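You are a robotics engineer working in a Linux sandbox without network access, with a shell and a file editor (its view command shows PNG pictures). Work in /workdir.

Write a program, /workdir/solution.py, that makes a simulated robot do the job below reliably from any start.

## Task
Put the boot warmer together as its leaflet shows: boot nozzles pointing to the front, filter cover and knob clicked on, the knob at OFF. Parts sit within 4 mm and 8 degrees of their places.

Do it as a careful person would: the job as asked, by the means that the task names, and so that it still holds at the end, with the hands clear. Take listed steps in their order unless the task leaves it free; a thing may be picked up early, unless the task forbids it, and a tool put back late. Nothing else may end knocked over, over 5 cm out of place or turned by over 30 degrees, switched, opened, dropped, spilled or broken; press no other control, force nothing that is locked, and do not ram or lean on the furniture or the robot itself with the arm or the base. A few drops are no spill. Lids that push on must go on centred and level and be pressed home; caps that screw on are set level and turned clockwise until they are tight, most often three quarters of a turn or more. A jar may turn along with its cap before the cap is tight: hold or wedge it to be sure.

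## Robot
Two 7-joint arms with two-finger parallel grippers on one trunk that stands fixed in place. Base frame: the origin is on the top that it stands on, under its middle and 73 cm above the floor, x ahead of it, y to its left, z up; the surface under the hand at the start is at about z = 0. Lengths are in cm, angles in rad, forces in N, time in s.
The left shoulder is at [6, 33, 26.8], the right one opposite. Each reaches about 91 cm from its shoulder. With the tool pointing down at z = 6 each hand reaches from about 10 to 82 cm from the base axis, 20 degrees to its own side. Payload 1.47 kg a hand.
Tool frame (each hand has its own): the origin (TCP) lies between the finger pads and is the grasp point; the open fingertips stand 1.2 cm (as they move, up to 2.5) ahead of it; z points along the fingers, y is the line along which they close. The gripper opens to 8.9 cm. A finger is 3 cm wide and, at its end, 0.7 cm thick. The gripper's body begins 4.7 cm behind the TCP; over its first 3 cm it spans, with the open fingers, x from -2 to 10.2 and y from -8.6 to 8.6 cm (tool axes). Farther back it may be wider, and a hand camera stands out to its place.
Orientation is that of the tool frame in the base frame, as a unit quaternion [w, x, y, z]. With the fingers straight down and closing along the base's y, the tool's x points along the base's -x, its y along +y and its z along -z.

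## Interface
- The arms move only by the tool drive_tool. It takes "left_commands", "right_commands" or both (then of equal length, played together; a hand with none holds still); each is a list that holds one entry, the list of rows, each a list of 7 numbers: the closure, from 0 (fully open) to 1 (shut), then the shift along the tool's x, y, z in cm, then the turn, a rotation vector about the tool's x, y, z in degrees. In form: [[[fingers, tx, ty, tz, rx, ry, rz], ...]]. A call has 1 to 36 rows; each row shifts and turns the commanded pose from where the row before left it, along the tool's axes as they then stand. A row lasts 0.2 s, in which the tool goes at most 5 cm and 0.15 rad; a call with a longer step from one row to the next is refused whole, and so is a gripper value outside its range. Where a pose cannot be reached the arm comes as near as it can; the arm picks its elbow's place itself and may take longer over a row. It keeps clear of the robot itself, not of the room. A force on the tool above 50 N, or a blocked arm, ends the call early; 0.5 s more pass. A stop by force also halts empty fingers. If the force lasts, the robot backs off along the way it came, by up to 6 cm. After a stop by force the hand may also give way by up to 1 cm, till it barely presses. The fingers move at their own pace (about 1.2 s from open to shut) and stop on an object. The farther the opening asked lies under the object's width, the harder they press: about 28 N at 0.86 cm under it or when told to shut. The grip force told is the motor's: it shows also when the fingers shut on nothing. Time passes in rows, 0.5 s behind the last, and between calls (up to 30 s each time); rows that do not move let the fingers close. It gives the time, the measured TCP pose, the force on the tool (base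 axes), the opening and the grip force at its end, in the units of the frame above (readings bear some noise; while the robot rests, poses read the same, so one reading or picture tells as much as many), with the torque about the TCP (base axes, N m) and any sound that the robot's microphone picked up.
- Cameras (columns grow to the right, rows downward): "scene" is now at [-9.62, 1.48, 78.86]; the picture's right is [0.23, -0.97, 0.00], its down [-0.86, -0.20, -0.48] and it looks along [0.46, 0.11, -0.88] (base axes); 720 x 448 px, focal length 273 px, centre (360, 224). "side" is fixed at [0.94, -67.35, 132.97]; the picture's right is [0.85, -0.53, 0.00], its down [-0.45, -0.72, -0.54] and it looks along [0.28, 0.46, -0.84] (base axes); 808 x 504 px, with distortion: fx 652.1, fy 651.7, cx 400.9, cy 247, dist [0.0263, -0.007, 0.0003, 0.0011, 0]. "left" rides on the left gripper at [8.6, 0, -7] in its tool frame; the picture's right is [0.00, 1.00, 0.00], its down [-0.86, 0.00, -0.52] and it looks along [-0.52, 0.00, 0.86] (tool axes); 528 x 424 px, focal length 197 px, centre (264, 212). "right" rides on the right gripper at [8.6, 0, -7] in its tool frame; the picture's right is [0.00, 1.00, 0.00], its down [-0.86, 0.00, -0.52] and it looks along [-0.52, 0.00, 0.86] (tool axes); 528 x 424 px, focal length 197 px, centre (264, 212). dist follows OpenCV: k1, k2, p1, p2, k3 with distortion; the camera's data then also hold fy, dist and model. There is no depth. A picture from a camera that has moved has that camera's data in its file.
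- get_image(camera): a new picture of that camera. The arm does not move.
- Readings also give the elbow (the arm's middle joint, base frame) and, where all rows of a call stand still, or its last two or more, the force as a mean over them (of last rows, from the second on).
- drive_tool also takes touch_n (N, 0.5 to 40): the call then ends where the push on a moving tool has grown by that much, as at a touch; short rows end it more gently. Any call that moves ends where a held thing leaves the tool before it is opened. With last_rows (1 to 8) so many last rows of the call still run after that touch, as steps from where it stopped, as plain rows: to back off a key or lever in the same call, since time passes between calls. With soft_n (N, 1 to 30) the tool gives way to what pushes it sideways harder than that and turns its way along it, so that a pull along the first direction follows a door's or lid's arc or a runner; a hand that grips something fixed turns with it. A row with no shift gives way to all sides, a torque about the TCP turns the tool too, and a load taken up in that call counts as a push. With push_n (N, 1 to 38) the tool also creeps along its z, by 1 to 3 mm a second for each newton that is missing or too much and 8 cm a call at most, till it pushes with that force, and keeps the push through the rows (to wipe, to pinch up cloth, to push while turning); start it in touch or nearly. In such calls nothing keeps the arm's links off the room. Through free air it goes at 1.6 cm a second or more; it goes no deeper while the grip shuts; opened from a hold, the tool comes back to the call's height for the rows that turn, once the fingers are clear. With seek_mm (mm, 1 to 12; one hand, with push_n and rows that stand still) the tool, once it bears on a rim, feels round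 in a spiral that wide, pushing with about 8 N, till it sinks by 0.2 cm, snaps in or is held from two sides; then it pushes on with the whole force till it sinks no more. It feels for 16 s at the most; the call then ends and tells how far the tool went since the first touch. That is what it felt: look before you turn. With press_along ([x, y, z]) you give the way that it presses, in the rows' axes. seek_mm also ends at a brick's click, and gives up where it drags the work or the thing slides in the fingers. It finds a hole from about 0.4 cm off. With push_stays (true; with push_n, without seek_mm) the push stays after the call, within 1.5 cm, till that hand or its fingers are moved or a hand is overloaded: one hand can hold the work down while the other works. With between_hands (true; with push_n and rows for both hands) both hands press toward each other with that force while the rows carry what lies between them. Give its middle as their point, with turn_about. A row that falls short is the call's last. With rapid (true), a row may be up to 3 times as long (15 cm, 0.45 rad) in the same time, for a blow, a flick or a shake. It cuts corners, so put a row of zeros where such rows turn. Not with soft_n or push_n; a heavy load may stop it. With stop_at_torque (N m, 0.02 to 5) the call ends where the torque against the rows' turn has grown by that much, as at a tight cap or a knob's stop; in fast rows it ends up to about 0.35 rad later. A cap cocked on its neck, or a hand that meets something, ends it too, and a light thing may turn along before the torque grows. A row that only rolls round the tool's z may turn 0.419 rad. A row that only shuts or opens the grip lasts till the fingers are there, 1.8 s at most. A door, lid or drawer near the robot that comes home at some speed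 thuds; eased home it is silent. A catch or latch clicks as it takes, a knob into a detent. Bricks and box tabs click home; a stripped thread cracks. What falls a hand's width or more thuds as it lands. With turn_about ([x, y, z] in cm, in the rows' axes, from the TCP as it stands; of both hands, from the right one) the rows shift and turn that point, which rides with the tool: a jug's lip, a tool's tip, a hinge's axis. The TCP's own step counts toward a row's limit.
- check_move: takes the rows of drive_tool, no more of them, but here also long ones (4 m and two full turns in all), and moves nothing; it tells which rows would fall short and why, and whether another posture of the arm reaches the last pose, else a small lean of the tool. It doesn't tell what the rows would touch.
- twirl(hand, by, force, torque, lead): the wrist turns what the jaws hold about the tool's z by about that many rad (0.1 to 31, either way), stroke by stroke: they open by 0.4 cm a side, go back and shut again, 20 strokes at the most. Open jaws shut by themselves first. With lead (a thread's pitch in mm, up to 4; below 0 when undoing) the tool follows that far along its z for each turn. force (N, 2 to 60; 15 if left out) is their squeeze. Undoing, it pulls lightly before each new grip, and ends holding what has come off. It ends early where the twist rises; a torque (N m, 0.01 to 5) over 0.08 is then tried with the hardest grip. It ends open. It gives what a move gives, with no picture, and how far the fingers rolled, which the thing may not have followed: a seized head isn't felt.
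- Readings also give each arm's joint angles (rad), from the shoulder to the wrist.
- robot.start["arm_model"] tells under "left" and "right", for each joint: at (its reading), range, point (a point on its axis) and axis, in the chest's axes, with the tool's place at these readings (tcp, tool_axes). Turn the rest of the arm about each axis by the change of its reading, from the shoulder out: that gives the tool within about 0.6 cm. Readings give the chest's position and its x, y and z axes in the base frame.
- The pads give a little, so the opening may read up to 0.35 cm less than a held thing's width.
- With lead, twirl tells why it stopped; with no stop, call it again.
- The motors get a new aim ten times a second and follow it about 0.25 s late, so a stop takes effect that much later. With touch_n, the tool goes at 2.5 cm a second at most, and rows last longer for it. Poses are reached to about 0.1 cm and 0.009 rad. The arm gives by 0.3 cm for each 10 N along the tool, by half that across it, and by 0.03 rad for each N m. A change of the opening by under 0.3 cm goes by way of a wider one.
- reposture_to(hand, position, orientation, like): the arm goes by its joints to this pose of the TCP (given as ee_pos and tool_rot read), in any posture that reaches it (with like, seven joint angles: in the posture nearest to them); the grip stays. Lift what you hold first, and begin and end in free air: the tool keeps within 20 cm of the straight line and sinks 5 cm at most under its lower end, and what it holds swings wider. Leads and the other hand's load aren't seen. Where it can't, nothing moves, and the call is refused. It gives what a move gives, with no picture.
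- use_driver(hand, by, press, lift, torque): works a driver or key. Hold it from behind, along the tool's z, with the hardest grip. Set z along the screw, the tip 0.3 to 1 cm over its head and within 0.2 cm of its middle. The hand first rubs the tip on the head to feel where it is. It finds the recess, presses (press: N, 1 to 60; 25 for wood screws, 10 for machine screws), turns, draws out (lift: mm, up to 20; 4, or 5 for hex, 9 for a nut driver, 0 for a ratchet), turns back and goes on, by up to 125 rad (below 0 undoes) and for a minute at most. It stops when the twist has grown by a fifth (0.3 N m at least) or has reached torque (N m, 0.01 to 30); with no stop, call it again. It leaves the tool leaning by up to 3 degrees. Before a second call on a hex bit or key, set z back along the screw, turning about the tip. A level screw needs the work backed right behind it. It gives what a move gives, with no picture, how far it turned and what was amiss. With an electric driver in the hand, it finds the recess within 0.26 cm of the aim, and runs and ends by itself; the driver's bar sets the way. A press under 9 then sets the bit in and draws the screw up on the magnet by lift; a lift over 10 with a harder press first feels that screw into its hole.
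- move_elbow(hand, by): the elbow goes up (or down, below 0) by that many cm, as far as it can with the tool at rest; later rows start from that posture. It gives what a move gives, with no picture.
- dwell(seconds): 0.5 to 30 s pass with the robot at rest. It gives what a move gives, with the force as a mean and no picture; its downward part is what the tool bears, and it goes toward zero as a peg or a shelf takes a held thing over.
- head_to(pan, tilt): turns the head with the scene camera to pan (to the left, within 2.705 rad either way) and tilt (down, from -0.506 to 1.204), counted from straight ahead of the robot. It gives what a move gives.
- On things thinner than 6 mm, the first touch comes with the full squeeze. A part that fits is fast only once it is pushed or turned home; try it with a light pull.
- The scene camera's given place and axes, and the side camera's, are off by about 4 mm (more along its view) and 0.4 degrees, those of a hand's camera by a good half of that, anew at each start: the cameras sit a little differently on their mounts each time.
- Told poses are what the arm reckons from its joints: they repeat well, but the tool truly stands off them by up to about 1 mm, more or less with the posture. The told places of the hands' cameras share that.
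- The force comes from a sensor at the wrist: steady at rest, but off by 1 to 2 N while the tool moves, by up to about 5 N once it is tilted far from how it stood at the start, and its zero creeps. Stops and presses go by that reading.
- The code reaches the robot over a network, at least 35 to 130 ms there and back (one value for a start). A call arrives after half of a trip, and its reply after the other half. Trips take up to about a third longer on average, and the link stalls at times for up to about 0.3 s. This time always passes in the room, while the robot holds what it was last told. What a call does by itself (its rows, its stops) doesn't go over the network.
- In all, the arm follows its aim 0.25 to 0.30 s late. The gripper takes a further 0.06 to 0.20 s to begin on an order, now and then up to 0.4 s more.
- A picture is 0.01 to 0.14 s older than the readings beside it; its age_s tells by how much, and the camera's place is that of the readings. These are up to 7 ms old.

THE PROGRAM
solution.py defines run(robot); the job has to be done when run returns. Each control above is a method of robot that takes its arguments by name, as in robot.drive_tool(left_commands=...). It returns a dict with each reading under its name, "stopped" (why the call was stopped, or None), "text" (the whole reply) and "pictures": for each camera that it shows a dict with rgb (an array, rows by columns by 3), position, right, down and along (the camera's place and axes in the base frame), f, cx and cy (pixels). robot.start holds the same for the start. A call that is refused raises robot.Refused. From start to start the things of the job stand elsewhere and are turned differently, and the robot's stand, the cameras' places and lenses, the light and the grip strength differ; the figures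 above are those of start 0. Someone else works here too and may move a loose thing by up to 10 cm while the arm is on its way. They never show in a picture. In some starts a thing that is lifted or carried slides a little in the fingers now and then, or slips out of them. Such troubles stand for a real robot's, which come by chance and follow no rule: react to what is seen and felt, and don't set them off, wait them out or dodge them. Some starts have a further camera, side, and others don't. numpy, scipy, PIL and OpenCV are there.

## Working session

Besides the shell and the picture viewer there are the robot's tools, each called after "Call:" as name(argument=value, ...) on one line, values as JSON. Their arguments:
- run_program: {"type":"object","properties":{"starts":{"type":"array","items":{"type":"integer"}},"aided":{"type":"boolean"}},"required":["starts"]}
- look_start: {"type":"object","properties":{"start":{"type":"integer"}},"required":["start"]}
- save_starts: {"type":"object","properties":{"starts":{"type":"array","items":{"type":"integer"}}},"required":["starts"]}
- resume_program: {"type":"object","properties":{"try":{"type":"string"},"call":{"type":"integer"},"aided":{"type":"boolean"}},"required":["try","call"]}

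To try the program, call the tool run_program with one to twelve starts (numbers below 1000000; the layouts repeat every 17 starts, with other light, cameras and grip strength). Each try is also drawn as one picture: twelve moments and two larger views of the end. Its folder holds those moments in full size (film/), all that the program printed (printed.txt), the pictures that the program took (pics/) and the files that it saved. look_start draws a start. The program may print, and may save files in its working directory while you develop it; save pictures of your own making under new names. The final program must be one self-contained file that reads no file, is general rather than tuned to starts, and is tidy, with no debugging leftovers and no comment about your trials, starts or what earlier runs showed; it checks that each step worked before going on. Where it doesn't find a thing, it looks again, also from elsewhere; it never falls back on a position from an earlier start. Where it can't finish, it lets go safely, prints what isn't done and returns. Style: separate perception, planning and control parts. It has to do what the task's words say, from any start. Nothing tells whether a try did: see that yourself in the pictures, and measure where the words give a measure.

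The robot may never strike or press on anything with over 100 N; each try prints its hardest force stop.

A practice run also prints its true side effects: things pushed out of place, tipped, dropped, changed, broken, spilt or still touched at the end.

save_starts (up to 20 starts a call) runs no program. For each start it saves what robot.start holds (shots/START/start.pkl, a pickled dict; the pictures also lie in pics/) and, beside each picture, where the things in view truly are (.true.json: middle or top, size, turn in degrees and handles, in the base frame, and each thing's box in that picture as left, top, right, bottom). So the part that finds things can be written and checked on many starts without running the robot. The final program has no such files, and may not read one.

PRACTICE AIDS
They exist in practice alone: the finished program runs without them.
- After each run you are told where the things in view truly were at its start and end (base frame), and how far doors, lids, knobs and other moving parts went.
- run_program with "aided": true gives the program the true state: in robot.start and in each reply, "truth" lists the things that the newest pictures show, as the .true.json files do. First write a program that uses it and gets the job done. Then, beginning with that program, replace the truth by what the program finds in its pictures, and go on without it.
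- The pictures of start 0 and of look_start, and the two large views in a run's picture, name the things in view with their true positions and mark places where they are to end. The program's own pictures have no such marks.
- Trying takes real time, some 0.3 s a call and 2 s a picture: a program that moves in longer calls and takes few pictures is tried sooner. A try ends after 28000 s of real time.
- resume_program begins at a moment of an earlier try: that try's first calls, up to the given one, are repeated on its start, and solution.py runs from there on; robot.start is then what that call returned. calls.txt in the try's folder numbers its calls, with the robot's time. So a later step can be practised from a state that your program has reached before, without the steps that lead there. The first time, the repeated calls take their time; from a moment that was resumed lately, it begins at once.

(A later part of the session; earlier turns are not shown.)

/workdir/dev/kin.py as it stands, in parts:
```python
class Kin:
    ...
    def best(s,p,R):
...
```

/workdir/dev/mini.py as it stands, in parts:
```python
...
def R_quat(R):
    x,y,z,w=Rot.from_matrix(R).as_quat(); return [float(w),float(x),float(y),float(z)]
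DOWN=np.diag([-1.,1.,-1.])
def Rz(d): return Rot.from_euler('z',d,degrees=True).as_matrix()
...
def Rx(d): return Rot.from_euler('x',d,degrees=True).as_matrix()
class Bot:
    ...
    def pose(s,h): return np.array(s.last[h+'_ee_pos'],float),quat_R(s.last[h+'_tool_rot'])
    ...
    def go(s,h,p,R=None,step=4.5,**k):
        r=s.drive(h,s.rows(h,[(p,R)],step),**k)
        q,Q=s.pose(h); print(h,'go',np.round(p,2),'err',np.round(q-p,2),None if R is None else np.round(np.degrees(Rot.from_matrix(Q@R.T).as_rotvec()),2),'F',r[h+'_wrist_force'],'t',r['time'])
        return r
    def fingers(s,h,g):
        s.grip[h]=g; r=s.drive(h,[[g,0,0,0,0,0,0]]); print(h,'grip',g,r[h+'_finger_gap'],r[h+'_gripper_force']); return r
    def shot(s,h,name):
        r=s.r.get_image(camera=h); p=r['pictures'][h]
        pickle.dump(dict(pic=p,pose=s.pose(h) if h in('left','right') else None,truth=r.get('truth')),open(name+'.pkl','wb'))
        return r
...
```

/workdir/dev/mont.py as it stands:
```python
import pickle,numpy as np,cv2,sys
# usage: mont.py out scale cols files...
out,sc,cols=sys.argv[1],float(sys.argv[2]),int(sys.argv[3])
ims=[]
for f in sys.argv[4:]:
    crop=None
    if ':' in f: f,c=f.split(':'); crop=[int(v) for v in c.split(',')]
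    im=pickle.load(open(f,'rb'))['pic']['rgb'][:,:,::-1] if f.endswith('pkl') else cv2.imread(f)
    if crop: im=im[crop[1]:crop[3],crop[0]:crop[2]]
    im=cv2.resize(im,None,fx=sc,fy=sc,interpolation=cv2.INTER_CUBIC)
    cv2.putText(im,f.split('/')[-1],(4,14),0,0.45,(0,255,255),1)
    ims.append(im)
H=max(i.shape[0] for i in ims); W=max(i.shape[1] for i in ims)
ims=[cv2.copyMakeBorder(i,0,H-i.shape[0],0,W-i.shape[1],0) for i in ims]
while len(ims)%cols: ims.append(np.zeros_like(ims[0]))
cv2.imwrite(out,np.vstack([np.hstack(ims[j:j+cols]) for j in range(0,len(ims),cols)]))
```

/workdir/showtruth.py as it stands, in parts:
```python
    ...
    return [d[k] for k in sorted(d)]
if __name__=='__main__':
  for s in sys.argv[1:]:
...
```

```bash
cd /workdir; cat >> dev/kin.py <<'E'
def repost(b,h,p,R,q=None):
    K=Kin(b.r.start['arm_model'][h],np.array(b.r.start['chest position']))
    q=K.best(p,R) if q is None else q
    try:
        b.last=r=b.r.reposture_to(hand=h,position=[float(v) for v in p],orientation=R_quat(R),like=[float(v) for v in q])
    except b.r.Refused as e:
        print('REFUSED',h,p,e); return None
    t,Q=b.pose(h)
    print(h,'repost',np.round(p,1),'err',np.round(t-p,2),np.round(np.degrees(Rot.from_matrix(Q@R.T).as_rotvec()),2),'dq',np.round(r[h+'_joint angles']-q,2),'t',r['time'],r['stopped'])
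    return r
E
cat dev/mini.py dev/kin.py > solution.py; cat >> solution.py <<'E'
def show(b,h,name):
    o='right' if h=='left' else 'left'; s=1 if h=='left' else -1
    hold=lambda r:Rx(-90*s)@Rz(r)@DOWN
    repost(b,h,[38,8*s,34],hold(180))
    V=Rz(-90*s)@DOWN
    repost(b,o,[38,-15*s,44],V); b.go(o,[38,-1*s,42],V)
    b.shot(o,name+'_0')
    for k,r in enumerate((135,90)):
        b.go(h,[38,8*s,34],hold(r)); b.shot(o,f'{name}_{k+1}')
    for k,(t,p) in enumerate(((40,[38,-9*s,33]),(75,[38,-8*s,25]))):
        b.go(o,p,Rx(t*s)@V); b.shot(o,f'{name}_{k+3}')
    print(b.last[o+'_joint angles'])
    b.go(o,[38,-30*s,40],V)
def run(robot):
    b=Bot(robot)
    r=repost(b,'right',[38,-33,40],Rz(180)@DOWN); print(r['text'][-700:])
    c=robot.check_move(right_commands=[[[0,0,0,30,0,0,0],[0,-25,0,0,0,0,0]]]); print({k:v for k,v in c.items()})
    c=robot.check_move(right_commands=[[[0,0,0,30,0,0,0]]]); print({k:v for k,v in c.items()})
    for h,name,(x,y,z),yaw,w,(px,py,pyaw,dz) in [('left','pad',(32.8,21.3,9.0),119,3,(18,6,180,-1.2)),('left','gt',(34.1,28.6,9.5),202,3,(18,-4,180,-1.2)),('left','cover',(27.4,25,4.3),90,3,None),('left','filter',(27.4,36.5,6.2),90,1.4,None),('left','noz',(38,41,7.7),180,4.6,None),('left','bt',(52.1,31.8,11),216,4.2,None),('right','knob',(26.7,-39.2,4.0),180,2.9,None),('right','trough',(22.5,-26.5,4.2),146,4.4,None)]:
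        R=Rz(yaw)@DOWN
        if repost(b,h,[x,y,24],R) is None: continue
        b.fingers(h,1-(w+1.8)/8.89); b.shot(h,name+'_pre')
        b.go(h,[x,y,z+3],R); b.go(h,[x,y,z],R,step=1); print(b.last[h+'_joint angles'])
        b.fingers(h,1); b.go(h,[x,y,28],R); b.shot(h,name+'_held')
        show(b,h,name)
        px,py,pyaw,dz=(x,y,yaw,0) if px is None else (px,py,pyaw,dz)
        R=Rz(pyaw)@DOWN
        repost(b,h,[px,py,28],R); b.go(h,[px,py,z+dz+3],R); b.go(h,[px,py,z+dz],R,step=0.5,touch_n=5)
        b.fingers(h,1-(w+1.8)/8.89); b.go(h,[px,py,26],R)
        if name=='bt': repost(b,'left',[38,33,40],Rz(180)@DOWN)
E
sed -i 's/,None)/,(None,)*4)/g' solution.py; sed -i 's/s.rows(h,\[(p,R)\],step)/s.rows(h,[(p,R)],step)/' solution.py; grep -n "(None,)" solution.py | cut -c1-120
```

```text
105:    for h,name,(x,y,z),yaw,w,(px,py,pyaw,dz) in [('left','pad',(32.8,21.3,9.0),119,3,(18,6,180,-1.2)),('left','gt',(
```

Call:
run_program(starts=[0])

```text
start 0: the program ran to its end; ended at 302 s after 212 calls; force stops 0; side effects: none; picture: runs/005_start0/film.png
truly, at the start (base frame, cm): boot tube middle [35.2, 55.4, 2.1], turned 162.0 degrees; boot tube middle [46.5, -18.3, 6.6], turned 61.0 degrees; boot tube middle [52.1, 31.8, 6.6], turned -54.0 degrees; boot tube middle [46.8, -32.4, 6.6], turned -164.0 degrees; boot nozzle middle [38.0, 41.0, 4.7], turned -90.0 degrees; glove tube middle [34.1, 28.6, 6.0], turned 112.0 degrees; glove paddle middle [32.8, 21.3, 6.0], turned -61.0 degrees; boot nozzle middle [38.0, -37.0, 4.7], turned -90.0 degrees; glove tube middle [57.8, -22.5, 4.8], turned 78.0 degrees; glove paddle middle [64.7, -36.8, 1.3], turned -103.0 degrees; air filter middle [27.4, 36.5, 3.7], turned -90.0 degrees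; drip trough middle [22.5, -26.5, 2.4], turned -34.0 degrees; filter cover middle [27.4, 25.0, 2.3], turned -90.0 degrees; timer knob middle [26.7, -39.2, 2.2], turned -65.0 degrees; boot warmer base middle [34.4, 2.0, 5.3], turned -90.0 degrees; boot warmer board middle [37.9, 2.0, 1.4], turned -90.0 degrees
truly, at the end (base frame, cm): boot tube middle [35.2, 55.4, 2.1], turned 162.0 degrees; boot tube middle [46.5, -18.3, 6.6], turned 61.0 degrees; boot tube middle [52.1, 31.7, 6.6], turned -54.0 degrees; boot tube middle [46.8, -32.4, 6.6], turned -164.0 degrees; boot nozzle middle [37.9, 41.0, 4.7], turned -90.0 degrees; glove tube middle [17.9, -4.0, 4.8], turned 90.0 degrees; glove paddle middle [18.0, 5.9, 4.8], turned 0.0 degrees; boot nozzle middle [38.0, -37.0, 4.7], turned -90.0 degrees; glove tube middle [57.8, -22.5, 4.8], turned 78.0 degrees; glove paddle middle [64.7, -36.8, 1.3], turned -103.0 degrees; air filter middle [27.4, 36.5, 3.7], turned -90.0 degrees; drip trough middle [22.5, -26.6, 2.4], turned -34.0 degrees; filter cover middle [27.5, 25.0, 2.3], turned -90.0 degrees; timer knob middle [26.8, -39.2, 2.2], turned -66.0 degrees; boot warmer base middle [34.4, 2.0, 5.3], turned -90.0 degrees; boot warmer board middle [37.9, 2.0, 1.4], turned -90.0 degrees
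-1.4] t 251.1
[0.771, -0.316, -0.635, 2.648, 1.368, 1.138, -2.334]
left go [38 30 40] err [-0.04 -0.07  0.11] [-0.   -0.32 -0.08] F [0.1, 0.4, -0.2] t 253.8
right repost [ 26.7 -39.2  28. ] err [0.06 0.03 0.  ] [ 0.11 -0.    0.  ] dq [ 0.02  0.   -0.01 -0.   -0.01 -0.    0.01] t 257.0 None
right go [ 26.7 -39.2   7. ] err [-0.07 -0.02  0.06] [-0.   -0.11  0.11] F [-0.2, -0.2, -0.2] t 258.6
right go [ 26.7 -39.2   4. ] err [ 0.05 -0.05 -0.03] [-0.   -0.11  0.  ] F [0.1, -0.2, -0.2] t 260.6
right grip 0.4713160854893138 4.72 0.0
right go [ 26.7 -39.2  26. ] err [ 0.11  0.03 -0.02] [0.   0.34 0.  ] F [-0.3, -0.2, -0.1] t 263.5
right repost [ 22.5 -26.5  24. ] err [0.05 0.03 0.02] [-0.03 -0.11  0.17] dq [-0.03  0.    0.02 -0.    0.01 -0.   -0.02] t 265.8 None
right grip 0.30258717660292467 6.23 0.0
right go [ 22.5 -26.5   7.2] err [-0.01 -0.03 -0.04] [0.14 0.08 0.17] F [-0.3, -0.4, -0.1] t 269.5
right go [ 22.5 -26.5   4.2] err [-0.06 -0.03  0.01] [-0.25 -0.04 -0.3 ] F [-0.2, -0.2, 0.0] t 270.7
[1.112, -1.386, -1.316, 3.161, -1.323, 1.386, 1.73]
right grip 1 4.41 27.5
right go [ 22.5 -26.5  28. ] err [ 0.07 -0.06 -0.08] [0.14 0.08 0.03] F [-0.1, -0.3, -0.4] t 274.4
right repost [38 -8 34] err [0.   0.04 0.06] [-0.16 -0.   -0.16] dq [ 0.   -0.   -0.   -0.   -0.   -0.01  0.01] t 278.6 None
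left repost [38 15 44] err [-0.05 -0.07 -0.03] [ 0.24 -0.24 -0.08] dq [-0.01 -0.    0.01  0.   -0.   -0.   -0.  ] t 279.9 None
left go [38  1 42] err [0.1  0.   0.12] [0.   0.16 0.  ] F [0.0, 0.3, -0.2] t 281.3
right go [38 -8 34] err [ 0.03  0.03 -0.07] [ 0.48  0.15 -0.11] F [-0.4, -0.7, -1.2] t 283.2
right go [38 -8 34] err [-0.01  0.01  0.04] [-0.06 -0.06  0.06] F [-0.3, -0.7, -0.9] t 285.1
left go [38  9 33] err [ 0.02 -0.09  0.01] [-0.46 -0.41  0.06] F [-0.6, -0.5, -0.7] t 286.8
left go [38  8 25] err [-0.02  0.07 -0.06] [0.47 0.6  0.25] F [-1.5, -1.0, -1.0] t 288.6
[0.752, -0.318, -0.611, 2.653, 1.37, 1.133, -2.325]
left go [38 30 40] err [-0.08  0.08 -0.03] [-0.32 -0.16 -0.16] F [-0.1, 0.5, 0.2] t 291.5
right repost [ 22.5 -26.5  28. ] err [ 0.02 -0.01  0.03] [-0.08  0.14 -0.08] dq [-0.01  0.    0.01 -0.    0.01  0.   -0.01] t 294.2 None
right go [ 22.5 -26.5   7.2] err [ 0.05  0.1  -0.02] [ 0.11 -0.03  0.03] F [0.0, -0.1, -0.4] t 297.0
right go [ 22.5 -26.5   4.2] err [ 0.03 -0.04  0.05] [-0.21 -0.3  -0.08] F [0.2, 0.2, 0.7] t 298.8
right grip 0.30258717660292467 6.19 0.1
right go [ 22.5 -26.5  26. ] err [ 0.05  0.03 -0.03] [0.14 0.08 0.03] F [0.0, -0.6, -0.9] t 301.8
```

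```bash
cd /workdir; R=runs/005_start0; sed -n 1,42p $R/printed.txt | cut -c1-900; grep -E "grip 1|REFUSED" $R/printed.txt;  python3 dev/mont.py pics/a.png 1.15 6 $(for n in pad gt cover filter noz bt knob trough; do for i in 0 1 2 3 4; do echo $R/${n}_$i.pkl:150,0,380,210; done; echo $R/${n}_held.pkl:150,80,380,290; done)
```

```text
right repost [ 38 -33  40] err [-0.02  0.04 -0.01] [ 0.23 -0.23 -0.23] dq [ 0. -0. -0.  0.  0. -0.  0.] t 3.7 None
ool_rot: [0.0, -0.001, 1.0, 0.0]
left_wrist_force: [0.1, -0.1, 0.0]
left_wrist_torque: [0.01, 0.02, 0.0]
left_finger_gap: 8.89
left_gripper_force: 0.1
left_joint angles: [1.396, -0.628, -0.754, 1.979, -0.415, 1.642, -2.426]
left_elbow: [7.1, 47.52, 52.79]
right_ee_pos: [37.98, -32.96, 39.99]
right_tool_rot: [-0.002, 1.0, -0.002, 0.002]
right_wrist_force: [-0.1, -0.2, -0.1]
right_wrist_torque: [0.03, -0.02, 0.01]
right_finger_gap: 8.89
right_gripper_force: 0.1
right_joint angles: [0.003, -0.501, -0.003, 2.018, 0.002, 1.623, 0.003]
right_elbow: [-3.52, -33.1, 54.99]
chest position: [0.01, 0.01, 26.8]
chest axes: [[1.0, 0.0, 0.0], [0.0, 1.0, 0.0], [0.0, 0.0, 1.0]]
head pan, tilt: [0.229, 1.075]
{'stopped': None, 'text': 'right hand would fall short: row 2 (row 2: joint 2, 4 at its end (1 is at the shoulder); short by 7.0 cm and 0.0 rad; no clear posture reaches the last pose from here)', 'right hand would fall short': 'row 2 (row 2: joint 2, 4 at its end (1 is at the shoulder); short by 7.0 cm and 0.0 rad; no clear posture reaches the last pose from here)', 'pictures': {}}
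{'stopped': None, 'text': 'every row is in reach', 'every row is in reach': '', 'pictures': {}}
left repost [32.8 21.3 24. ] err [-0.07  0.03 -0.07] [0.12 0.2  0.33] dq [-0.  0.  0.  0.  0.  0.  0.] t 6.7 None
left grip 0.46006749156355464 4.79 0.1
left go [32.8 21.3 12. ] err [ 0.01 -0.1  -0.09] [-0.1   0.06 -0.34] F [-0.1, 0.0, -0.3] t 9.4
left go [32.8 21.3  9. ] err [0.01 0.05 0.06] [-0.06 -0.1   0.23] F [-0.2, 0.2, 0.0] t 10.6
[0.408, -0.363, 0.002, 2.845, 0.002, 0.658, -0.653]
left grip 1 1.78 27.9
left go [32.8 21.3 28. ] err [-0.12  0.01 -0.08] [-0.06 -0.1   0.23] F [0.2, -0.1, -0.4] t 13.9
left repost [38  8 34] err [-0.03  0.01 -0.02] [-0.   -0.08 -0.08] dq [ 0.01  0.   -0.01  0.   -0.01 -0.   -0.  ] t 16.7 None
right repost [ 38 -15  44] err [-0.04  0.01 -0.02] [-0.32 -0.16  0.16] dq [-0.04 -0.    0.03 -0.    0.   -0.   -0.01] t 18.8 None
right go [38 -1 42] err [0.06 0.   0.09] [ 0.24  0.08 -0.16] F [-0.2, -0.1, -0.1] t 21.0
left go [38  8 34] err [-0.07  0.01  0.  ] [-0.04  0.03 -0.11] F [-2.3, -1.1, -1.5] t 22.9
left go [38  8 34] err [0.04 0.   0.04] [-0.06  0.06  0.06] F [-2.2, -1.6, -1.3] t 24.8
right go [38 -9 33] err [-0.03  0.08  0.07] [ 0.1  -0.15 -0.31] F [-0.1, -0.4, -0.3] t 26.5
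right go [38 -8 25] err [ 0.01 -0.04  0.02] [-0.17  0.3   0.54] F [0.0, -0.5, -0.5] t 28.2
[0.768, -0.307, -0.632, 2.641, 1.363, 1.148, -2.334]
right go [ 38 -30  40] err [-0.16  0.1  -0.09] [ 0.08  0.08 -0.32] F [-0.1, -0.2, -0.1] t 31.7
REFUSED left [18, 6, 28] it found no way there; nothing moved
left go [18.   6.  10.8] err [-0.05 -0.04  0.06] [-0.23  0.    0.  ] F [0.0, -0.1, -0.3] t 36.2
STOP stopped in row 7 (left hand): the force on the tool changed by as much as was asked; the commanded pose now lies on the row's line, as far along as the tool got
left go [18.   6.   7.8] err [ 0.05 -0.07  0.08] [-0.23  0.11  0.  ] F [-0.1, 0.1, 0.7] t 38.5
left grip 0.46006749156355464 4.79 0.1
left grip 1 1.78 27.9
REFUSED left [18, 6, 28] it found no way there; nothing moved
left grip 1 2.97 28.0
left grip 1 3.01 28.5
left grip 1 1.4 27.8
left grip 1 4.58 27.2
left grip 1 4.17 27.4
right grip 1 3.04 28.5
right grip 1 4.41 27.5
```

View /workdir/pics/a.png

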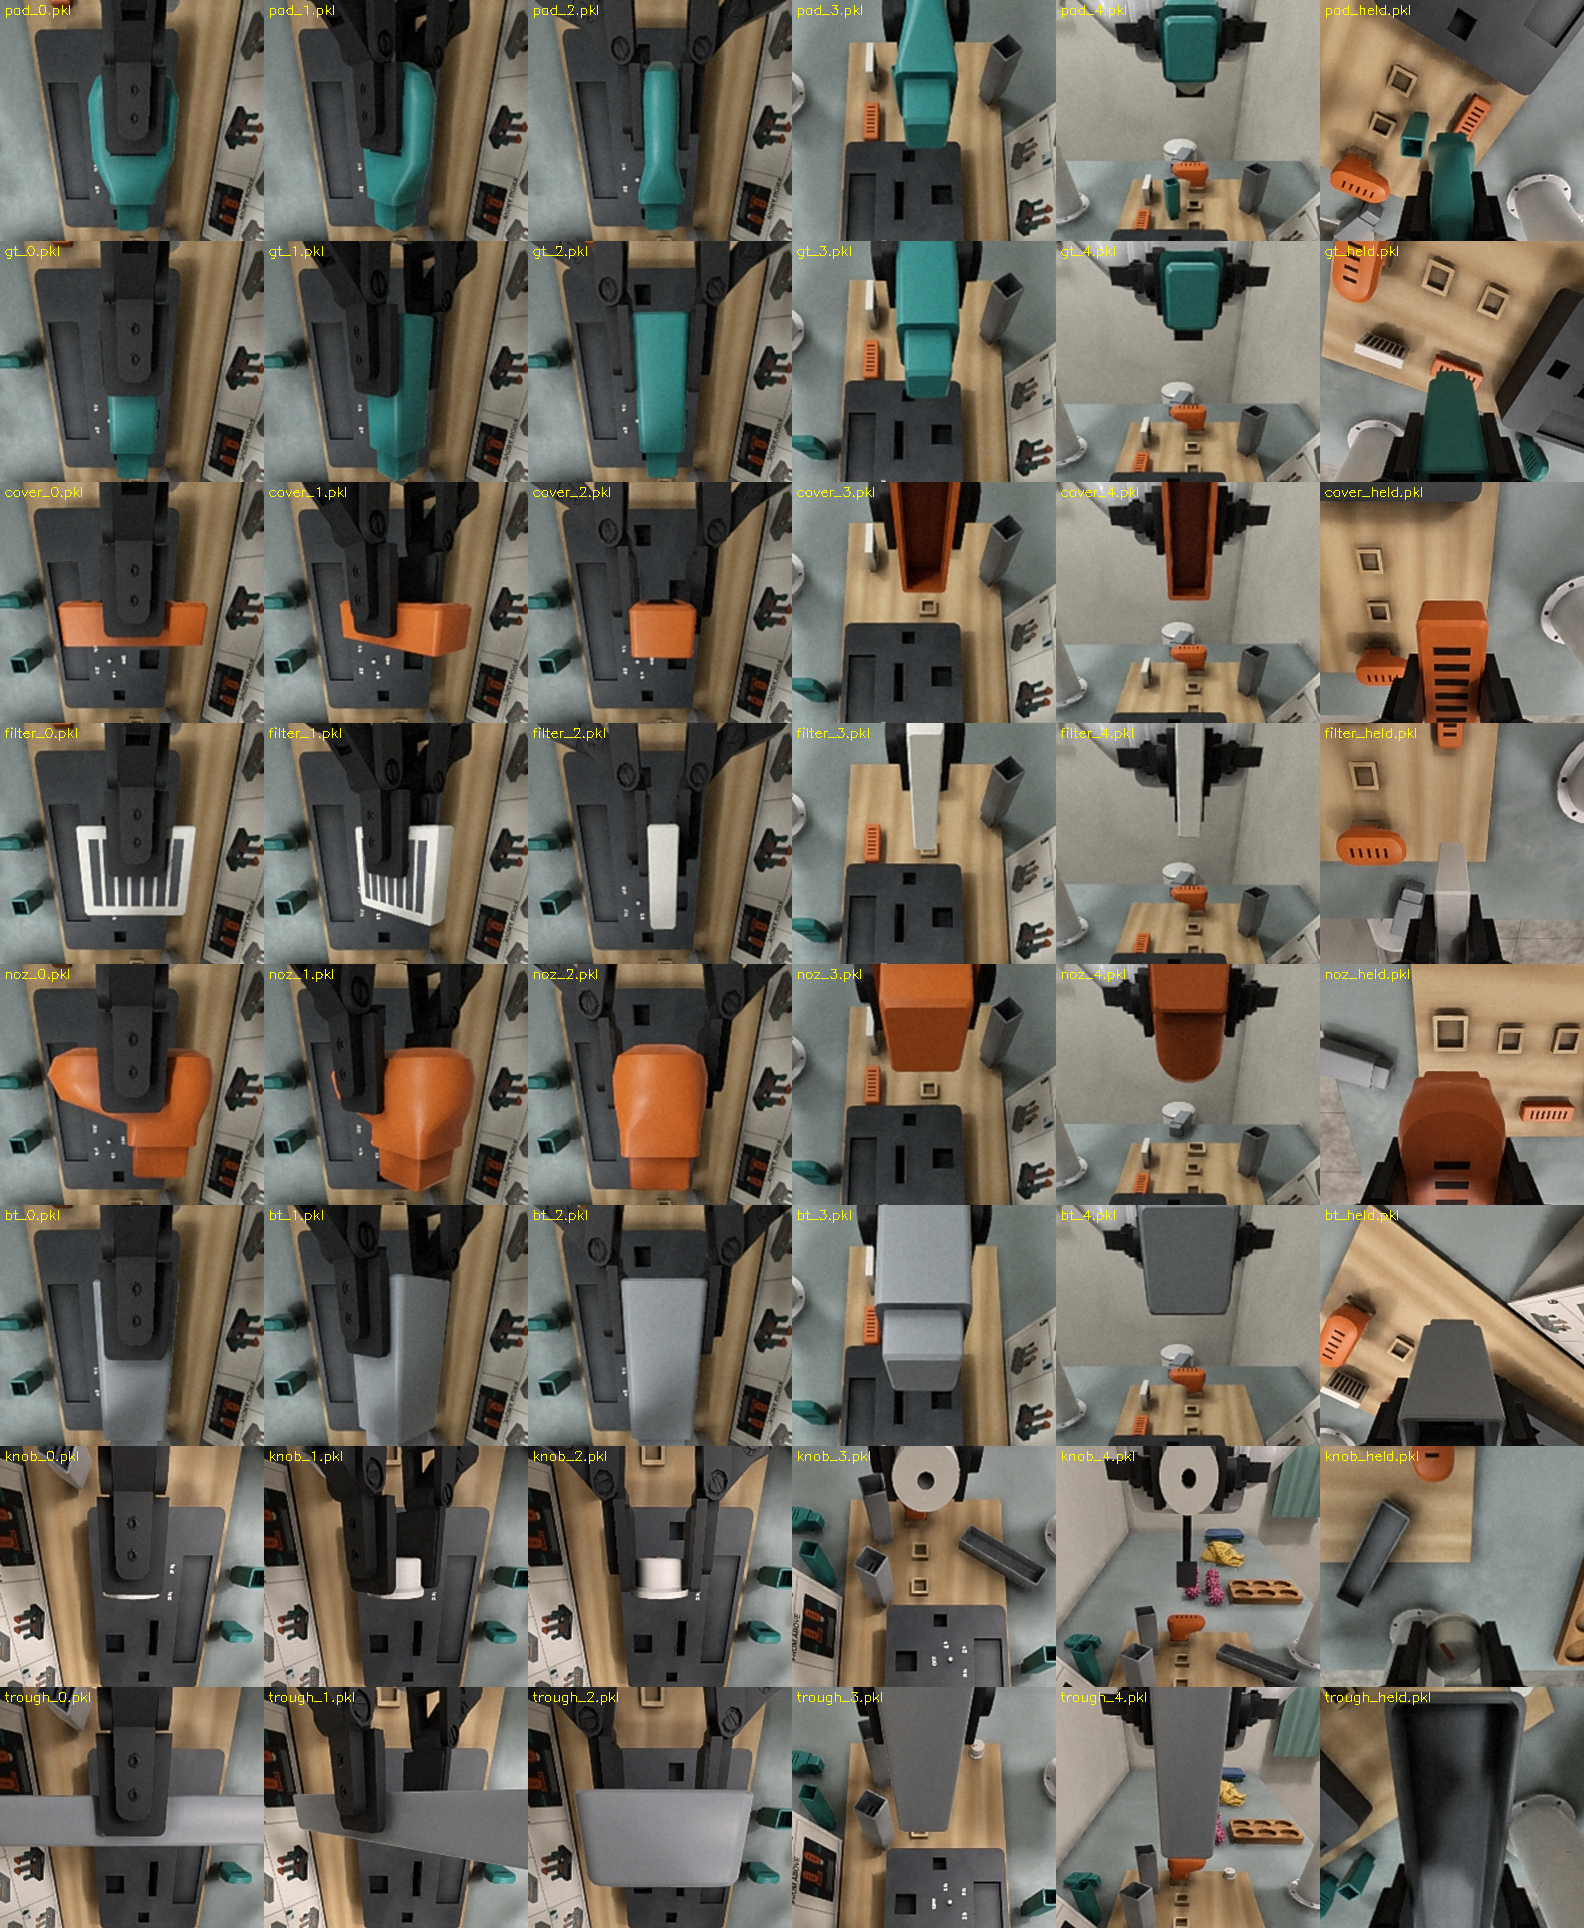

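```bash
cd /workdir; cat > dev/rect.py <<'E'
import pickle,numpy as np,cv2
def proj(p,P):
    d=P-p['position']; z=d@p['along']
    return np.stack([p['cx']+p['f']*(d@p['right'])/z,p['cy']+p['f']*(d@p['down'])/z],-1)
def rect(p,o,u,v,ur,vr,s=50,gain=1,grid=1):
    U,V=np.meshgrid(np.arange(ur[0],ur[1],1/s),np.arange(vr[0],vr[1],1/s))
    P=np.array(o)+U[...,None]*np.array(u)+V[...,None]*np.array(v)
    m=(proj(p,P)-0.5).astype(np.float32)
    im=cv2.remap(p['rgb'][:,:,::-1].copy(),m[...,0],m[...,1],cv2.INTER_CUBIC)
    im=np.clip(im*float(gain),0,255).astype(np.uint8); ov=im.copy()
    for a in range(int(np.ceil(ur[0])),int(ur[1])+1,grid):
        x=int(round((a-ur[0])*s)); cv2.line(ov,(x,0),(x,im.shape[0]),(255,255,255),1); cv2.putText(im,str(a),(x+2,10),0,0.35,(0,255,255),1)
    for a in range(int(np.ceil(vr[0])),int(vr[1])+1,grid):
        y=int(round((a-vr[0])*s)); cv2.line(ov,(0,y),(im.shape[1],y),(255,255,255),1); cv2.putText(im,str(a),(0,y-2),0,0.35,(0,255,255),1)
    return cv2.addWeighted(im,0.8,ov,0.2,0)
L=lambda f:pickle.load(open(f,'rb'))['pic']
if __name__=='__main__':
    R='runs/005_start0/'
    a=[rect(L(R+n+'.pkl'),[38,8,34+dz],[-1,0,0],[0,-1,0],ur,(-2.5,8.5),45) for n,dz,ur in(('noz_0',0,(-5.5,5.5)),('noz_2',1.5,(-3.5,3.5)),('pad_0',0,(-3.5,3.5)),('pad_2',1.5,(-2.5,2.5)),('gt_0',1.3,(-2.5,2.5)))]
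    b=[rect(L(R+'knob_2.pkl'),[38,-8,34],[1,0,0],[0,1,0],(-2.5,2.5),(-2.5,8.5),45),rect(L('runs/003_start0/base1.pkl'),[34.4,2,8.2],[0,1,0],[1,0,0],(-16,16),(-11,11),22.5,2),rect(L('runs/004_start0/r6.pkl'),[38,-37,8.2],[0,1,0],[1,0,0],(-3,3),(-5.5,5.5),45),rect(L('runs/004_start0/l0.pkl'),[27.4,25,3.4],[1,0,0],[0,1,0],(-2.5,2.5),(-5.5,5.5),45)]
    A=np.hstack(a);B=np.hstack(b);W=max(A.shape[1],B.shape[1])
    cv2.imwrite('pics/a.png',np.vstack([cv2.copyMakeBorder(i,0,0,0,W-i.shape[1],0) for i in(A,B)]))
E
python3 dev/rect.py
```

```text
(no output)
```

View /workdir/pics/a.png

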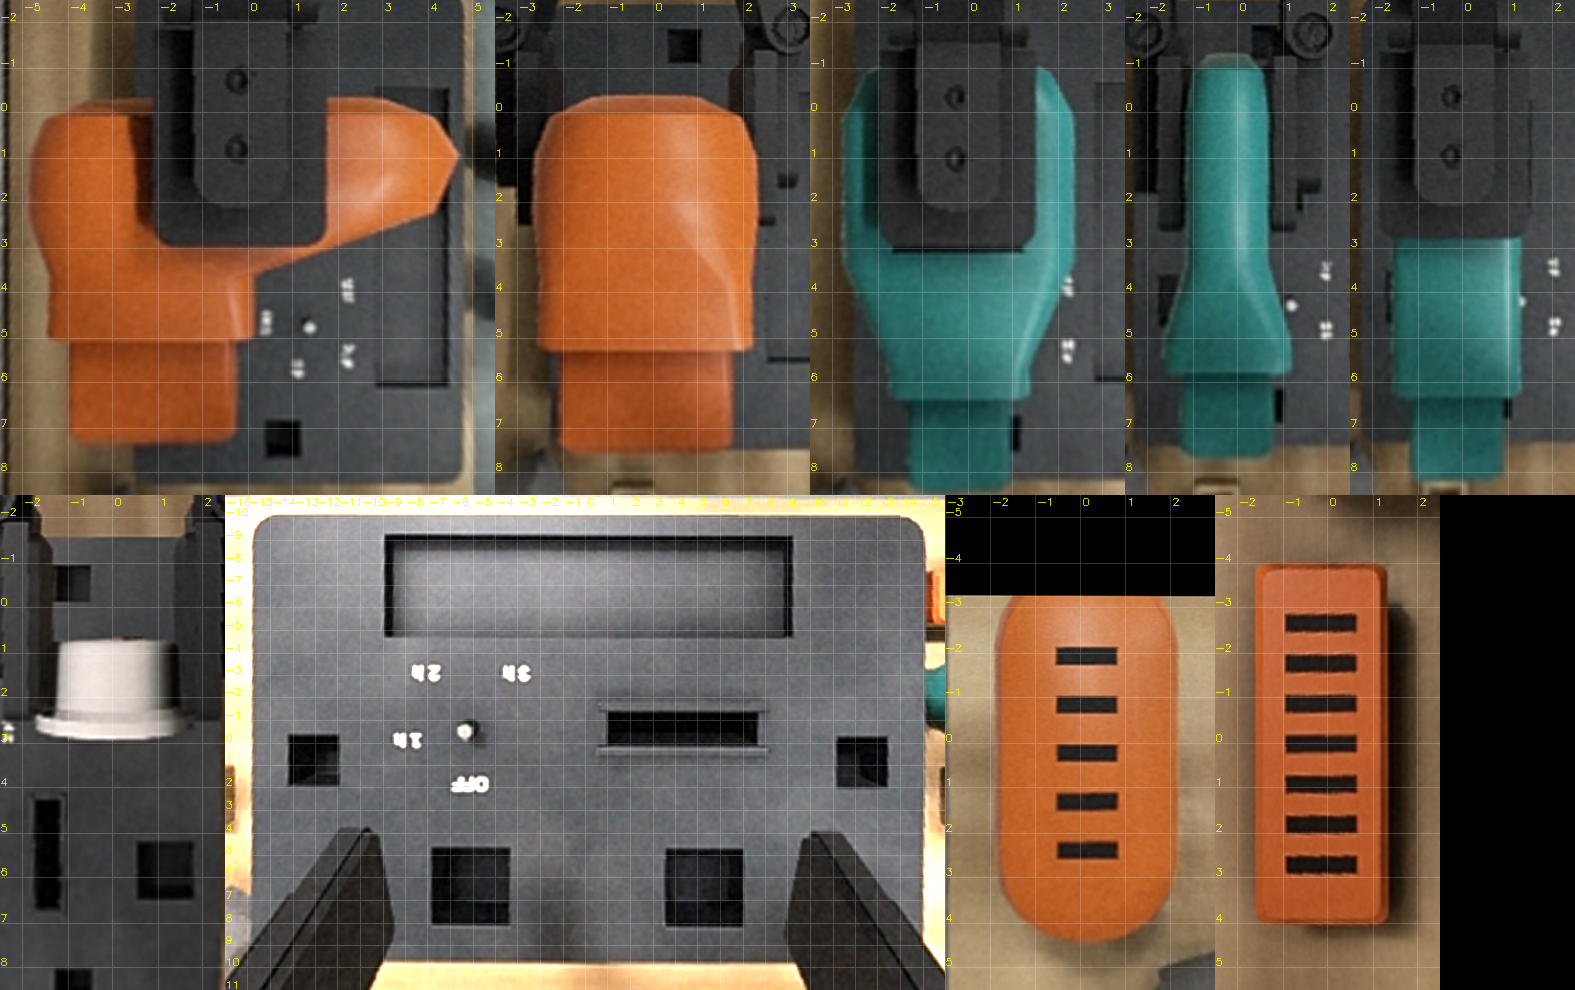

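```bash
cd /workdir; mkdir -p src; cat > src/s00_geometry.py <<'E'
"""Puts the boot warmer together in the order of its leaflet.

The file has five parts: geometry and models, perception, planning, control, and the job itself.
Lengths are in cm and forces in N. A pose is a 4 x 4 matrix in the robot's base frame.
"""
import itertools
from dataclasses import dataclass, field

import cv2
import numpy as np
from scipy import ndimage
from scipy.spatial import ConvexHull
from scipy.spatial.transform import Rotation

# ======================================================================================
# Geometry
# ======================================================================================

X, Y, Z = np.eye(3)
HANDS = ("left", "right")


def pose(rotation=None, position=(0, 0, 0)):
    T = np.eye(4)
    if rotation is not None:
        T[:3, :3] = rotation
    T[:3, 3] = position
    return T


def shift(x=0.0, y=0.0, z=0.0):
    return pose(None, (x, y, z))


def turn(axis, degrees):
    return pose(Rotation.from_rotvec(np.asarray(axis, float) * np.radians(degrees)).as_matrix())


def inverse(T):
    return pose(T[:3, :3].T, -T[:3, :3].T @ T[:3, 3])


def apply(T, points):
    return np.asarray(points, float) @ T[:3, :3].T + T[:3, 3]


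def unit(v):
    return v / (np.linalg.norm(v, axis=-1, keepdims=True) + 1e-12)


def heading(direction):
    return np.degrees(np.arctan2(direction[1], direction[0]))


def rotation_vector(R):
    return Rotation.from_matrix(R).as_rotvec()


def nudge(T, twist, pivot):
    """T moved by twist[:3] and turned by the rotation vector twist[3:] about the pivot."""
    R = Rotation.from_rotvec(twist[3:]).as_matrix()
    return pose(R, pivot + twist[:3] - R @ pivot) @ T


def twist_between(A, B, point=(0, 0, 0)):
    """The twist that takes pose A to pose B, measured at a point that rides with them."""
    return np.r_[apply(B, point) - apply(A, point), rotation_vector(B[:3, :3] @ A[:3, :3].T)]


def separation(A, B, point=(0, 0, 0)):
    """How far two poses lie apart, in cm and degrees."""
    twist = twist_between(A, B, point)
    return np.linalg.norm(twist[:3]), np.degrees(np.linalg.norm(twist[3:]))


def between(A, B, share):
    return nudge(A, share * twist_between(A, B), A[:3, 3])


def aligned(T, direction, target, pivot):
    """T turned about a point of its own by the least angle that lays one of its directions on the target."""
    now = T[:3, :3] @ direction
    axis = np.cross(now, target)
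    angle = np.arctan2(np.linalg.norm(axis), now @ target)
    return nudge(T, np.r_[0, 0, 0, unit(axis) * angle], apply(T, pivot))


DOWN = turn(Y, 180)


class Boxes:
    """Oriented boxes, for tests of distance and of the line of sight."""

    def __init__(self, poses=(), halves=()):
        self.poses = np.array(poses, float).reshape(-1, 4, 4)
        self.halves = np.array(halves, float).reshape(-1, 3)

    @classmethod
    def spanning(cls, *spans):
        """Boxes along the axes, each given as (x0, x1, y0, y1, z0, z1)."""
        spans = np.array(spans, float).reshape(-1, 3, 2)
        return cls([pose(None, s.mean(1)) for s in spans], np.abs(spans[:, :, 1] - spans[:, :, 0]) / 2)

    def __add__(self, other):
        return Boxes(np.concatenate([self.poses, other.poses]), np.concatenate([self.halves, other.halves]))

    def __len__(self):
        return len(self.halves)

    def at(self, T):
        return Boxes(T @ self.poses, self.halves)

    def grown(self, by):
        return Boxes(self.poses, np.maximum(self.halves + by, 0.01))

    def _local(self, points):
        return (points[None] - self.poses[:, None, :3, 3]) @ self.poses[:, :3, :3]

    def distances(self, points):
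        """Signed distances, boxes by points."""
        over = np.abs(self._local(points)) - self.halves[:, None]
        outside = np.maximum(over, 0)
        return np.sqrt(np.einsum("bpk,bpk->bp", outside, outside)) + np.minimum(over.max(2), 0)

    def distance(self, points):
        """The signed distance from each point to the nearest box."""
        return self.distances(points).min(0) if len(self) else np.full(len(points), np.inf)

    def near(self, point, radius):
        keep = self.distances(np.asarray(point, float)[None])[:, 0] < radius
        return Boxes(self.poses[keep], self.halves[keep])

    def hide(self, eye, points):
        """Which points are hidden from the eye."""
        if not len(self) or not len(points):
            return np.zeros(len(points), bool)
        origin = self._local(eye[None])
        ray = self._local(points) - origin
        ray[np.abs(ray) < 1e-9] = 1e-9
        a, b = (-self.halves[:, None] - origin) / ray, (self.halves[:, None] - origin) / ray
        enter, leave = np.minimum(a, b).max(2), np.maximum(a, b).min(2)
        return ((enter < leave) & (enter < 1) & (enter > 0)).any(0)

    def corners(self):
        signs = np.array(list(itertools.product((-1, 1), repeat=3)))
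        return (signs * self.halves[:, None]) @ self.poses[:, :3, :3].transpose(0, 2, 1) + self.poses[:, None, :3, 3]

    def surface(self, spacing):
        """Points spread over the faces."""
        points = []
        for T, half in zip(self.poses, self.halves):
            ticks = [np.linspace(-1, 1, int(np.ceil(2 * h / spacing)) + 1) for h in half]
            grid = np.stack(np.meshgrid(*ticks), -1).reshape(-1, 3)
            points.append(apply(T, grid[np.abs(grid).max(1) > 0.999] * half))
        return np.concatenate(points)


class Shape:
    """A skin over a stack of rounded rectangles, with dark patches on it.

    A ring is (z, half length in x, half length in y, corner radius, offset in x). The rings listed in
    creases show as lines from inside the outline too. A patch is (middle, half side u, half side v),
    and faces along u x v.
    """

    def __init__(self, rings, creases=(), patches=(), steps=3):
        loops = [self._ring(steps, *ring) for ring in rings]
        n = len(loops[0])
        self.vertices = np.concatenate(loops + [[loops[0].mean(0), loops[-1].mean(0)]])
        last, faces = n * (len(loops) - 1), []
        for i in range(n):
            j = (i + 1) % n
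            faces += [(last + n, j, i), (last + n + 1, last + i, last + j)]
            for k in range(0, last, n):
                faces += [(k + i, k + j, k + n + j), (k + i, k + n + j, k + n + i)]
        self.faces = np.array(faces)
        a, b, c = self.vertices[self.faces].transpose(1, 0, 2)
        self.normals = unit(np.cross(b - a, c - a))
        sides = {}
        for f, face in enumerate(faces):
            for i, j in zip(face, face[1:] + face[:1]):
                sides.setdefault((min(i, j), max(i, j)), [0, 0])[i > j] = f
        edges, pairs = np.array(list(sides)), np.array(list(sides.values()))
        ends, normals = self.vertices[edges], self.normals[pairs]
        bend = np.einsum("ij,ij->i", np.cross(normals[:, 0], normals[:, 1]), unit(ends[:, 1] - ends[:, 0]))
        convex = bend > 1e-3
        self.edges, self.edge_normals = ends[convex], normals[convex]
        self.is_crease = ((edges[:, 0] // n == edges[:, 1] // n) & np.isin(edges[:, 0] // n, creases))[convex]
        outlines = [np.array(m) + np.array([[-1, -1], [1, -1], [1, 1], [-1, 1]]) @ np.array([u, v], float)
                    for m, u, v in patches]
        self.marks = np.array([(o[i], o[(i + 1) % 4]) for o in outlines for i in range(4)]).reshape(-1, 2, 3)
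        self.mark_normals = np.array([unit(np.cross(u, v)) for _, u, v in patches for _ in range(4)]).reshape(-1, 3)
        self.middle = (self.vertices.min(0) + self.vertices.max(0)) / 2

    @staticmethod
    def _ring(steps, z, a, b, r, offset=0.0):
        angles = np.radians(np.linspace(0, 90, steps))
        points = []
        for k, (sx, sy) in enumerate(((1, 1), (-1, 1), (-1, -1), (1, -1))):
            for t in angles + k * np.pi / 2:
                points.append((offset + sx * (a - r + 1e-3) + r * np.cos(t), sy * (b - r + 1e-3) + r * np.sin(t), z))
        return np.array(points)

E
cat > dev/fitcore.py <<'E'
HAND_MOUNT = pose(np.array([[0, 1, 0], [-0.8557, 0, -0.5175], [-0.5175, 0, 0.8557]]).T, (8.6, 0, -7))
class View:
    def __init__(s,p):
        s.told=pose(Rotation.from_matrix(np.array([p['right'],p['down'],p['along']]).T).as_matrix(),p['position'])
        s.camera=s.told.copy(); s.f=p['f']; s.c=np.array([p['cx'],p['cy']])-0.5; s.rgb=p['rgb']
        s.image=cv2.GaussianBlur(p['rgb'].astype(np.float32),(0,0),0.6)
    @property
    def eye(s): return s.camera[:3,3]
    def project(s,P):
        L=(P-s.eye)@s.camera[:3,:3]; return L[...,:2]/np.maximum(L[...,2:],0.1)*s.f+s.c,L[...,2]
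def contour(shape,T,view,spacing=3.):
    eye=apply(inverse(T),view.eye)
    facing=np.einsum('ekj,ej->ek',shape.edge_normals,eye-shape.edges[:,0])>0
    rim=facing[:,0]!=facing[:,1]; use=rim|(shape.is_crease&facing[:,0])
    seg=np.where(facing[:,0,None,None],shape.edges,shape.edges[:,::-1])[use]
    kind=np.where(rim[use],0,1)
    seen=np.einsum('ij,ij->i',shape.mark_normals,unit(eye-shape.marks[:,0]))>0.25
    seg=np.concatenate([seg,shape.marks[seen]]); kind=np.r_[kind,np.full(seen.sum(),2)]
    uv,_=view.project(apply(T,seg)); d=uv[:,1]-uv[:,0]; ln=np.linalg.norm(d,axis=1)
    cnt=np.where(ln>1.5,np.clip(ln/spacing,1,60),0).astype(int)
    idx=np.repeat(np.arange(len(seg)),cnt); t=(np.arange(len(idx))-np.repeat(np.cumsum(cnt)-cnt,cnt)+0.5)/cnt[idx]
    return seg,kind,idx,t,unit(d)[idx]
def self_hidden(shape,T,view,P):
    eye=apply(inverse(T),view.eye); tri=shape.vertices[shape.faces]
    h=np.einsum('ij,ij->i',shape.normals,eye-tri[:,0]); fr=h>0
    tri=tri[fr]-eye; ray=P-eye
    ins=np.ones((len(P),len(tri)),bool)
    for i in range(3): ins&=ray@np.cross(tri[:,i],tri[:,(i+1)%3]).T<0
    return (ins&((P@shape.normals[fr].T-np.einsum('ij,ij->i',shape.normals[fr],tri[:,0]+eye))<-0.03)).any(1)
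def measure(shape,T,view,reach,occ=None):
    seg,kind,idx,t,tan=contour(shape,T,view)
    P=seg[idx,0]+t[:,None]*(seg[idx,1]-seg[idx,0]); W=apply(T,P); uv,z=view.project(W)
    H,Wd=view.image.shape[:2]
    ok=~self_hidden(shape,T,view,P)&(uv[:,0]>4)&(uv[:,0]<Wd-5)&(uv[:,1]>4)&(uv[:,1]<H-5)&(z>1)
    if occ is not None: ok&=~occ.hide(view.eye,W)
    nrm=np.stack([-tan[:,1],tan[:,0]],1)
    s=np.arange(-reach-1,reach+1.01,0.5)
    m=(uv[:,None]+s[None,:,None]*nrm[:,None]).astype(np.float32)
    if len(m)==0: return None
    prof=sum(cv2.remap(view.image,m+(k*tan[:,None]).astype(np.float32),None,cv2.INTER_LINEAR,borderMode=cv2.BORDER_REPLICATE) for k in(-1,0,1))/3
    g=prof[:,2:]-prof[:,:-2]; mag=np.linalg.norm(g,axis=2)
    k=kind[idx]; mag=np.where((k==2)[:,None],np.maximum(g.sum(2),0)/1.7,mag)
    ss=s[1:-1]; peak=(mag[:,1:-1]>=mag[:,:-2])&(mag[:,1:-1]>mag[:,2:])
    sc=np.where(peak,mag[:,1:-1]*np.exp(-0.5*(ss[1:-1]/reach)**2),0); j=sc.argmax(1)+1; r=np.arange(len(j))
    a,b,c=mag[r,j-1],mag[r,j],mag[r,j+1]; off=ss[j]+0.25*(a-c)/np.minimum(a-2*b+c,-1e-6)
    found=ok&(sc.max(1)>4)
    return dict(P=P,uv=uv,nrm=nrm,off=off,ok=ok,found=found,kind=k,idx=idx,t=t,seg=seg,mag=b)
def draw(view,items,box=None,sc=4,gain=1.):
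    im=cv2.resize(np.clip(view.rgb[:,:,::-1]*gain,0,255).astype(np.uint8),None,fx=sc,fy=sc,interpolation=cv2.INTER_CUBIC); pts=[]
    for shape,T,occ in items:
        m=measure(shape,T,view,2,occ)
        if m is None: continue
        for u,k in zip(m['uv'][m['ok']],m['kind'][m['ok']]):
            cv2.circle(im,tuple(int(round(v*4)) for v in (u+0.5)*sc-0.5),4,[(0,255,0),(255,0,255),(0,255,255)][k],-1,cv2.LINE_AA,2); pts.append(u)
    if box is None and pts:
        pts=np.array(pts); lo=np.maximum(pts.min(0)-8,0); hi=pts.max(0)+8; box=[*lo,*hi]
    if box is not None:
        x0,y0,x1,y1=[int(v*sc) for v in box]; im=im[y0:y1,x0:x1]
    return im
def montage(ims,out,W=1700):
    rows=[];cur=[];w=0
    for i in ims:
        i=i[:,:W]
        if w+i.shape[1]>W: rows.append(cur);cur=[];w=0
        cur.append(i); w+=i.shape[1]
    rows.append(cur); R=[]
    for r in rows:
        H=max(i.shape[0] for i in r); x=np.hstack([cv2.copyMakeBorder(i,0,H-i.shape[0],0,0,0) for i in r]); R.append(cv2.copyMakeBorder(x,0,2,0,W-x.shape[1],0))
    cv2.imwrite(out,np.vstack(R))
E
cat > dev/measure_base.py <<'E'
import pickle
exec(open('src/s00_geometry.py').read()); exec(open('dev/fitcore.py').read())
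from scipy.optimize import least_squares
np.set_printoptions(precision=3,suppress=True,linewidth=160)
names=['H','hx','hy','bx','by','bw','gx','gy','gw','tx','thx','thy','fx','fy','fhx','fhy','rail']
p0=np.array([7.0,10,15,6.5,5.2,1.75,0.8,12.2,1.15,-6.8,2.25,9.05,-0.6,4.2,0.75,3.35,0.3])
def base(p):
    d=dict(zip(names,p)); H=d['H']
    pat=[((d['bx'],s*d['by'],H),(d['bw'],0,0),(0,d['bw'],0)) for s in(1,-1)]+[((d['gx'],s*d['gy'],H),(d['gw'],0,0),(0,d['gw'],0)) for s in(1,-1)]+[((d['tx'],0,H),(d['thx'],0,0),(0,d['thy'],0)),((d['fx'],d['fy'],H+d['rail']),(d['fhx'],0,0),(0,d['fhy'],0))]
    return Shape([(0,d['hx'],d['hy'],1.2),(H,d['hx'],d['hy'],1.2)],creases=(1,),patches=pat,steps=4)
files=[f'runs/003_start0/base{i}.pkl' for i in range(4)]+[f'runs/004_start0/base{i}.pkl' for i in range(11)]+['runs/005_start0/knob_3.pkl','runs/005_start0/knob_0.pkl','runs/005_start0/pad_pre.pkl']
views=[View(pickle.load(open(f,'rb'))['pic']) for f in files]
occ=Boxes.spanning((-1.8,1.8,4.2,6.2,-5,1.4),(-1.8,1.8,-4.2,-6.2,-5,1.4),(-2,2,-9,9,-9,-3.5))
x=np.r_[p0,34.4,2,0,np.zeros(6)]
def unpack(x):
    T=shift(x[-9],x[-8],1.2)@turn(Z,x[-7]); E=pose(Rotation.from_rotvec(np.radians(x[-3:])).as_matrix(),x[-6:-3]); return base(x[:-9]),T,E
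for reach in (5,4,3,2,2):
    sh,T,E=unpack(x); M=[]
    for v in views:
        v.camera=v.told@E; m=measure(sh,T,v,reach,occ.at(v.told@inverse(HAND_MOUNT)))
        allseg=np.concatenate([sh.edges,sh.edges[:,::-1],sh.marks]); key=np.array([np.abs(allseg-s).sum((1,2)).argmin() for s in m['seg']])
        f=m['found']&(m['P'][:,2]>6); M.append((key[m['idx'][f]],m['t'][f],m['nrm'][f],(m['uv']+m['off'][:,None]*m['nrm'])[f]))
    def res(x,split=False):
        sh,T,E=unpack(x); allseg=np.concatenate([sh.edges,sh.edges[:,::-1],sh.marks]); out=[]
        for v,(k,t,n,q) in zip(views,M):
            v.camera=v.told@E; P=allseg[k,0]+t[:,None]*(allseg[k,1]-allseg[k,0]); out.append(((v.project(apply(T,P))[0]-q)*n).sum(1))
        return out if split else np.concatenate(out)
    x=least_squares(res,x,loss='cauchy',f_scale=0.5,diff_step=None,x_scale=0.1,max_nfev=15).x
    r=res(x); print(reach,len(r),np.median(np.abs(r)))
print(dict(zip(names,x.round(3).tolist()))); print(x[-9:]); print([round(float(np.median(np.abs(r))),2) for r in res(x,True)])
sh,T,E=unpack(x); pickle.dump(E,open('dev/E_left0.pkl','wb'))
montage([draw(views[i],[(sh,T,None)],[60,0,528,250],1.8,1.8) for i in(4,9,11,14)],'pics/a.png')
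E
python3 dev/measure_base.py
```

```text
5 7320 0.2727909721324162
4 7338 0.2773394781080006
3 7310 0.2764066728245299
2 7201 0.2632606061629639
2 7197 0.26586889898371147
{'H': 6.973, 'hx': 9.988, 'hy': 14.985, 'bx': 6.611, 'by': 5.198, 'bw': 1.739, 'gx': 0.987, 'gy': 12.188, 'gw': 1.142, 'tx': -6.793, 'thx': 2.287, 'thy': 9.088, 'fx': -0.516, 'fy': 4.119, 'fhx': 0.792, 'fhy': 3.349, 'rail': 0.409}
[34.454  2.036  0.079 -0.021  0.191  0.078  0.034  0.021 -0.284]
[0.17, 0.4, 0.34, 0.16, 0.25, 0.13, 0.49, 0.2, 0.2, 0.26, 0.38, 0.32, 1.04, 0.56, 0.32, 0.22, 0.18, 0.15]
```

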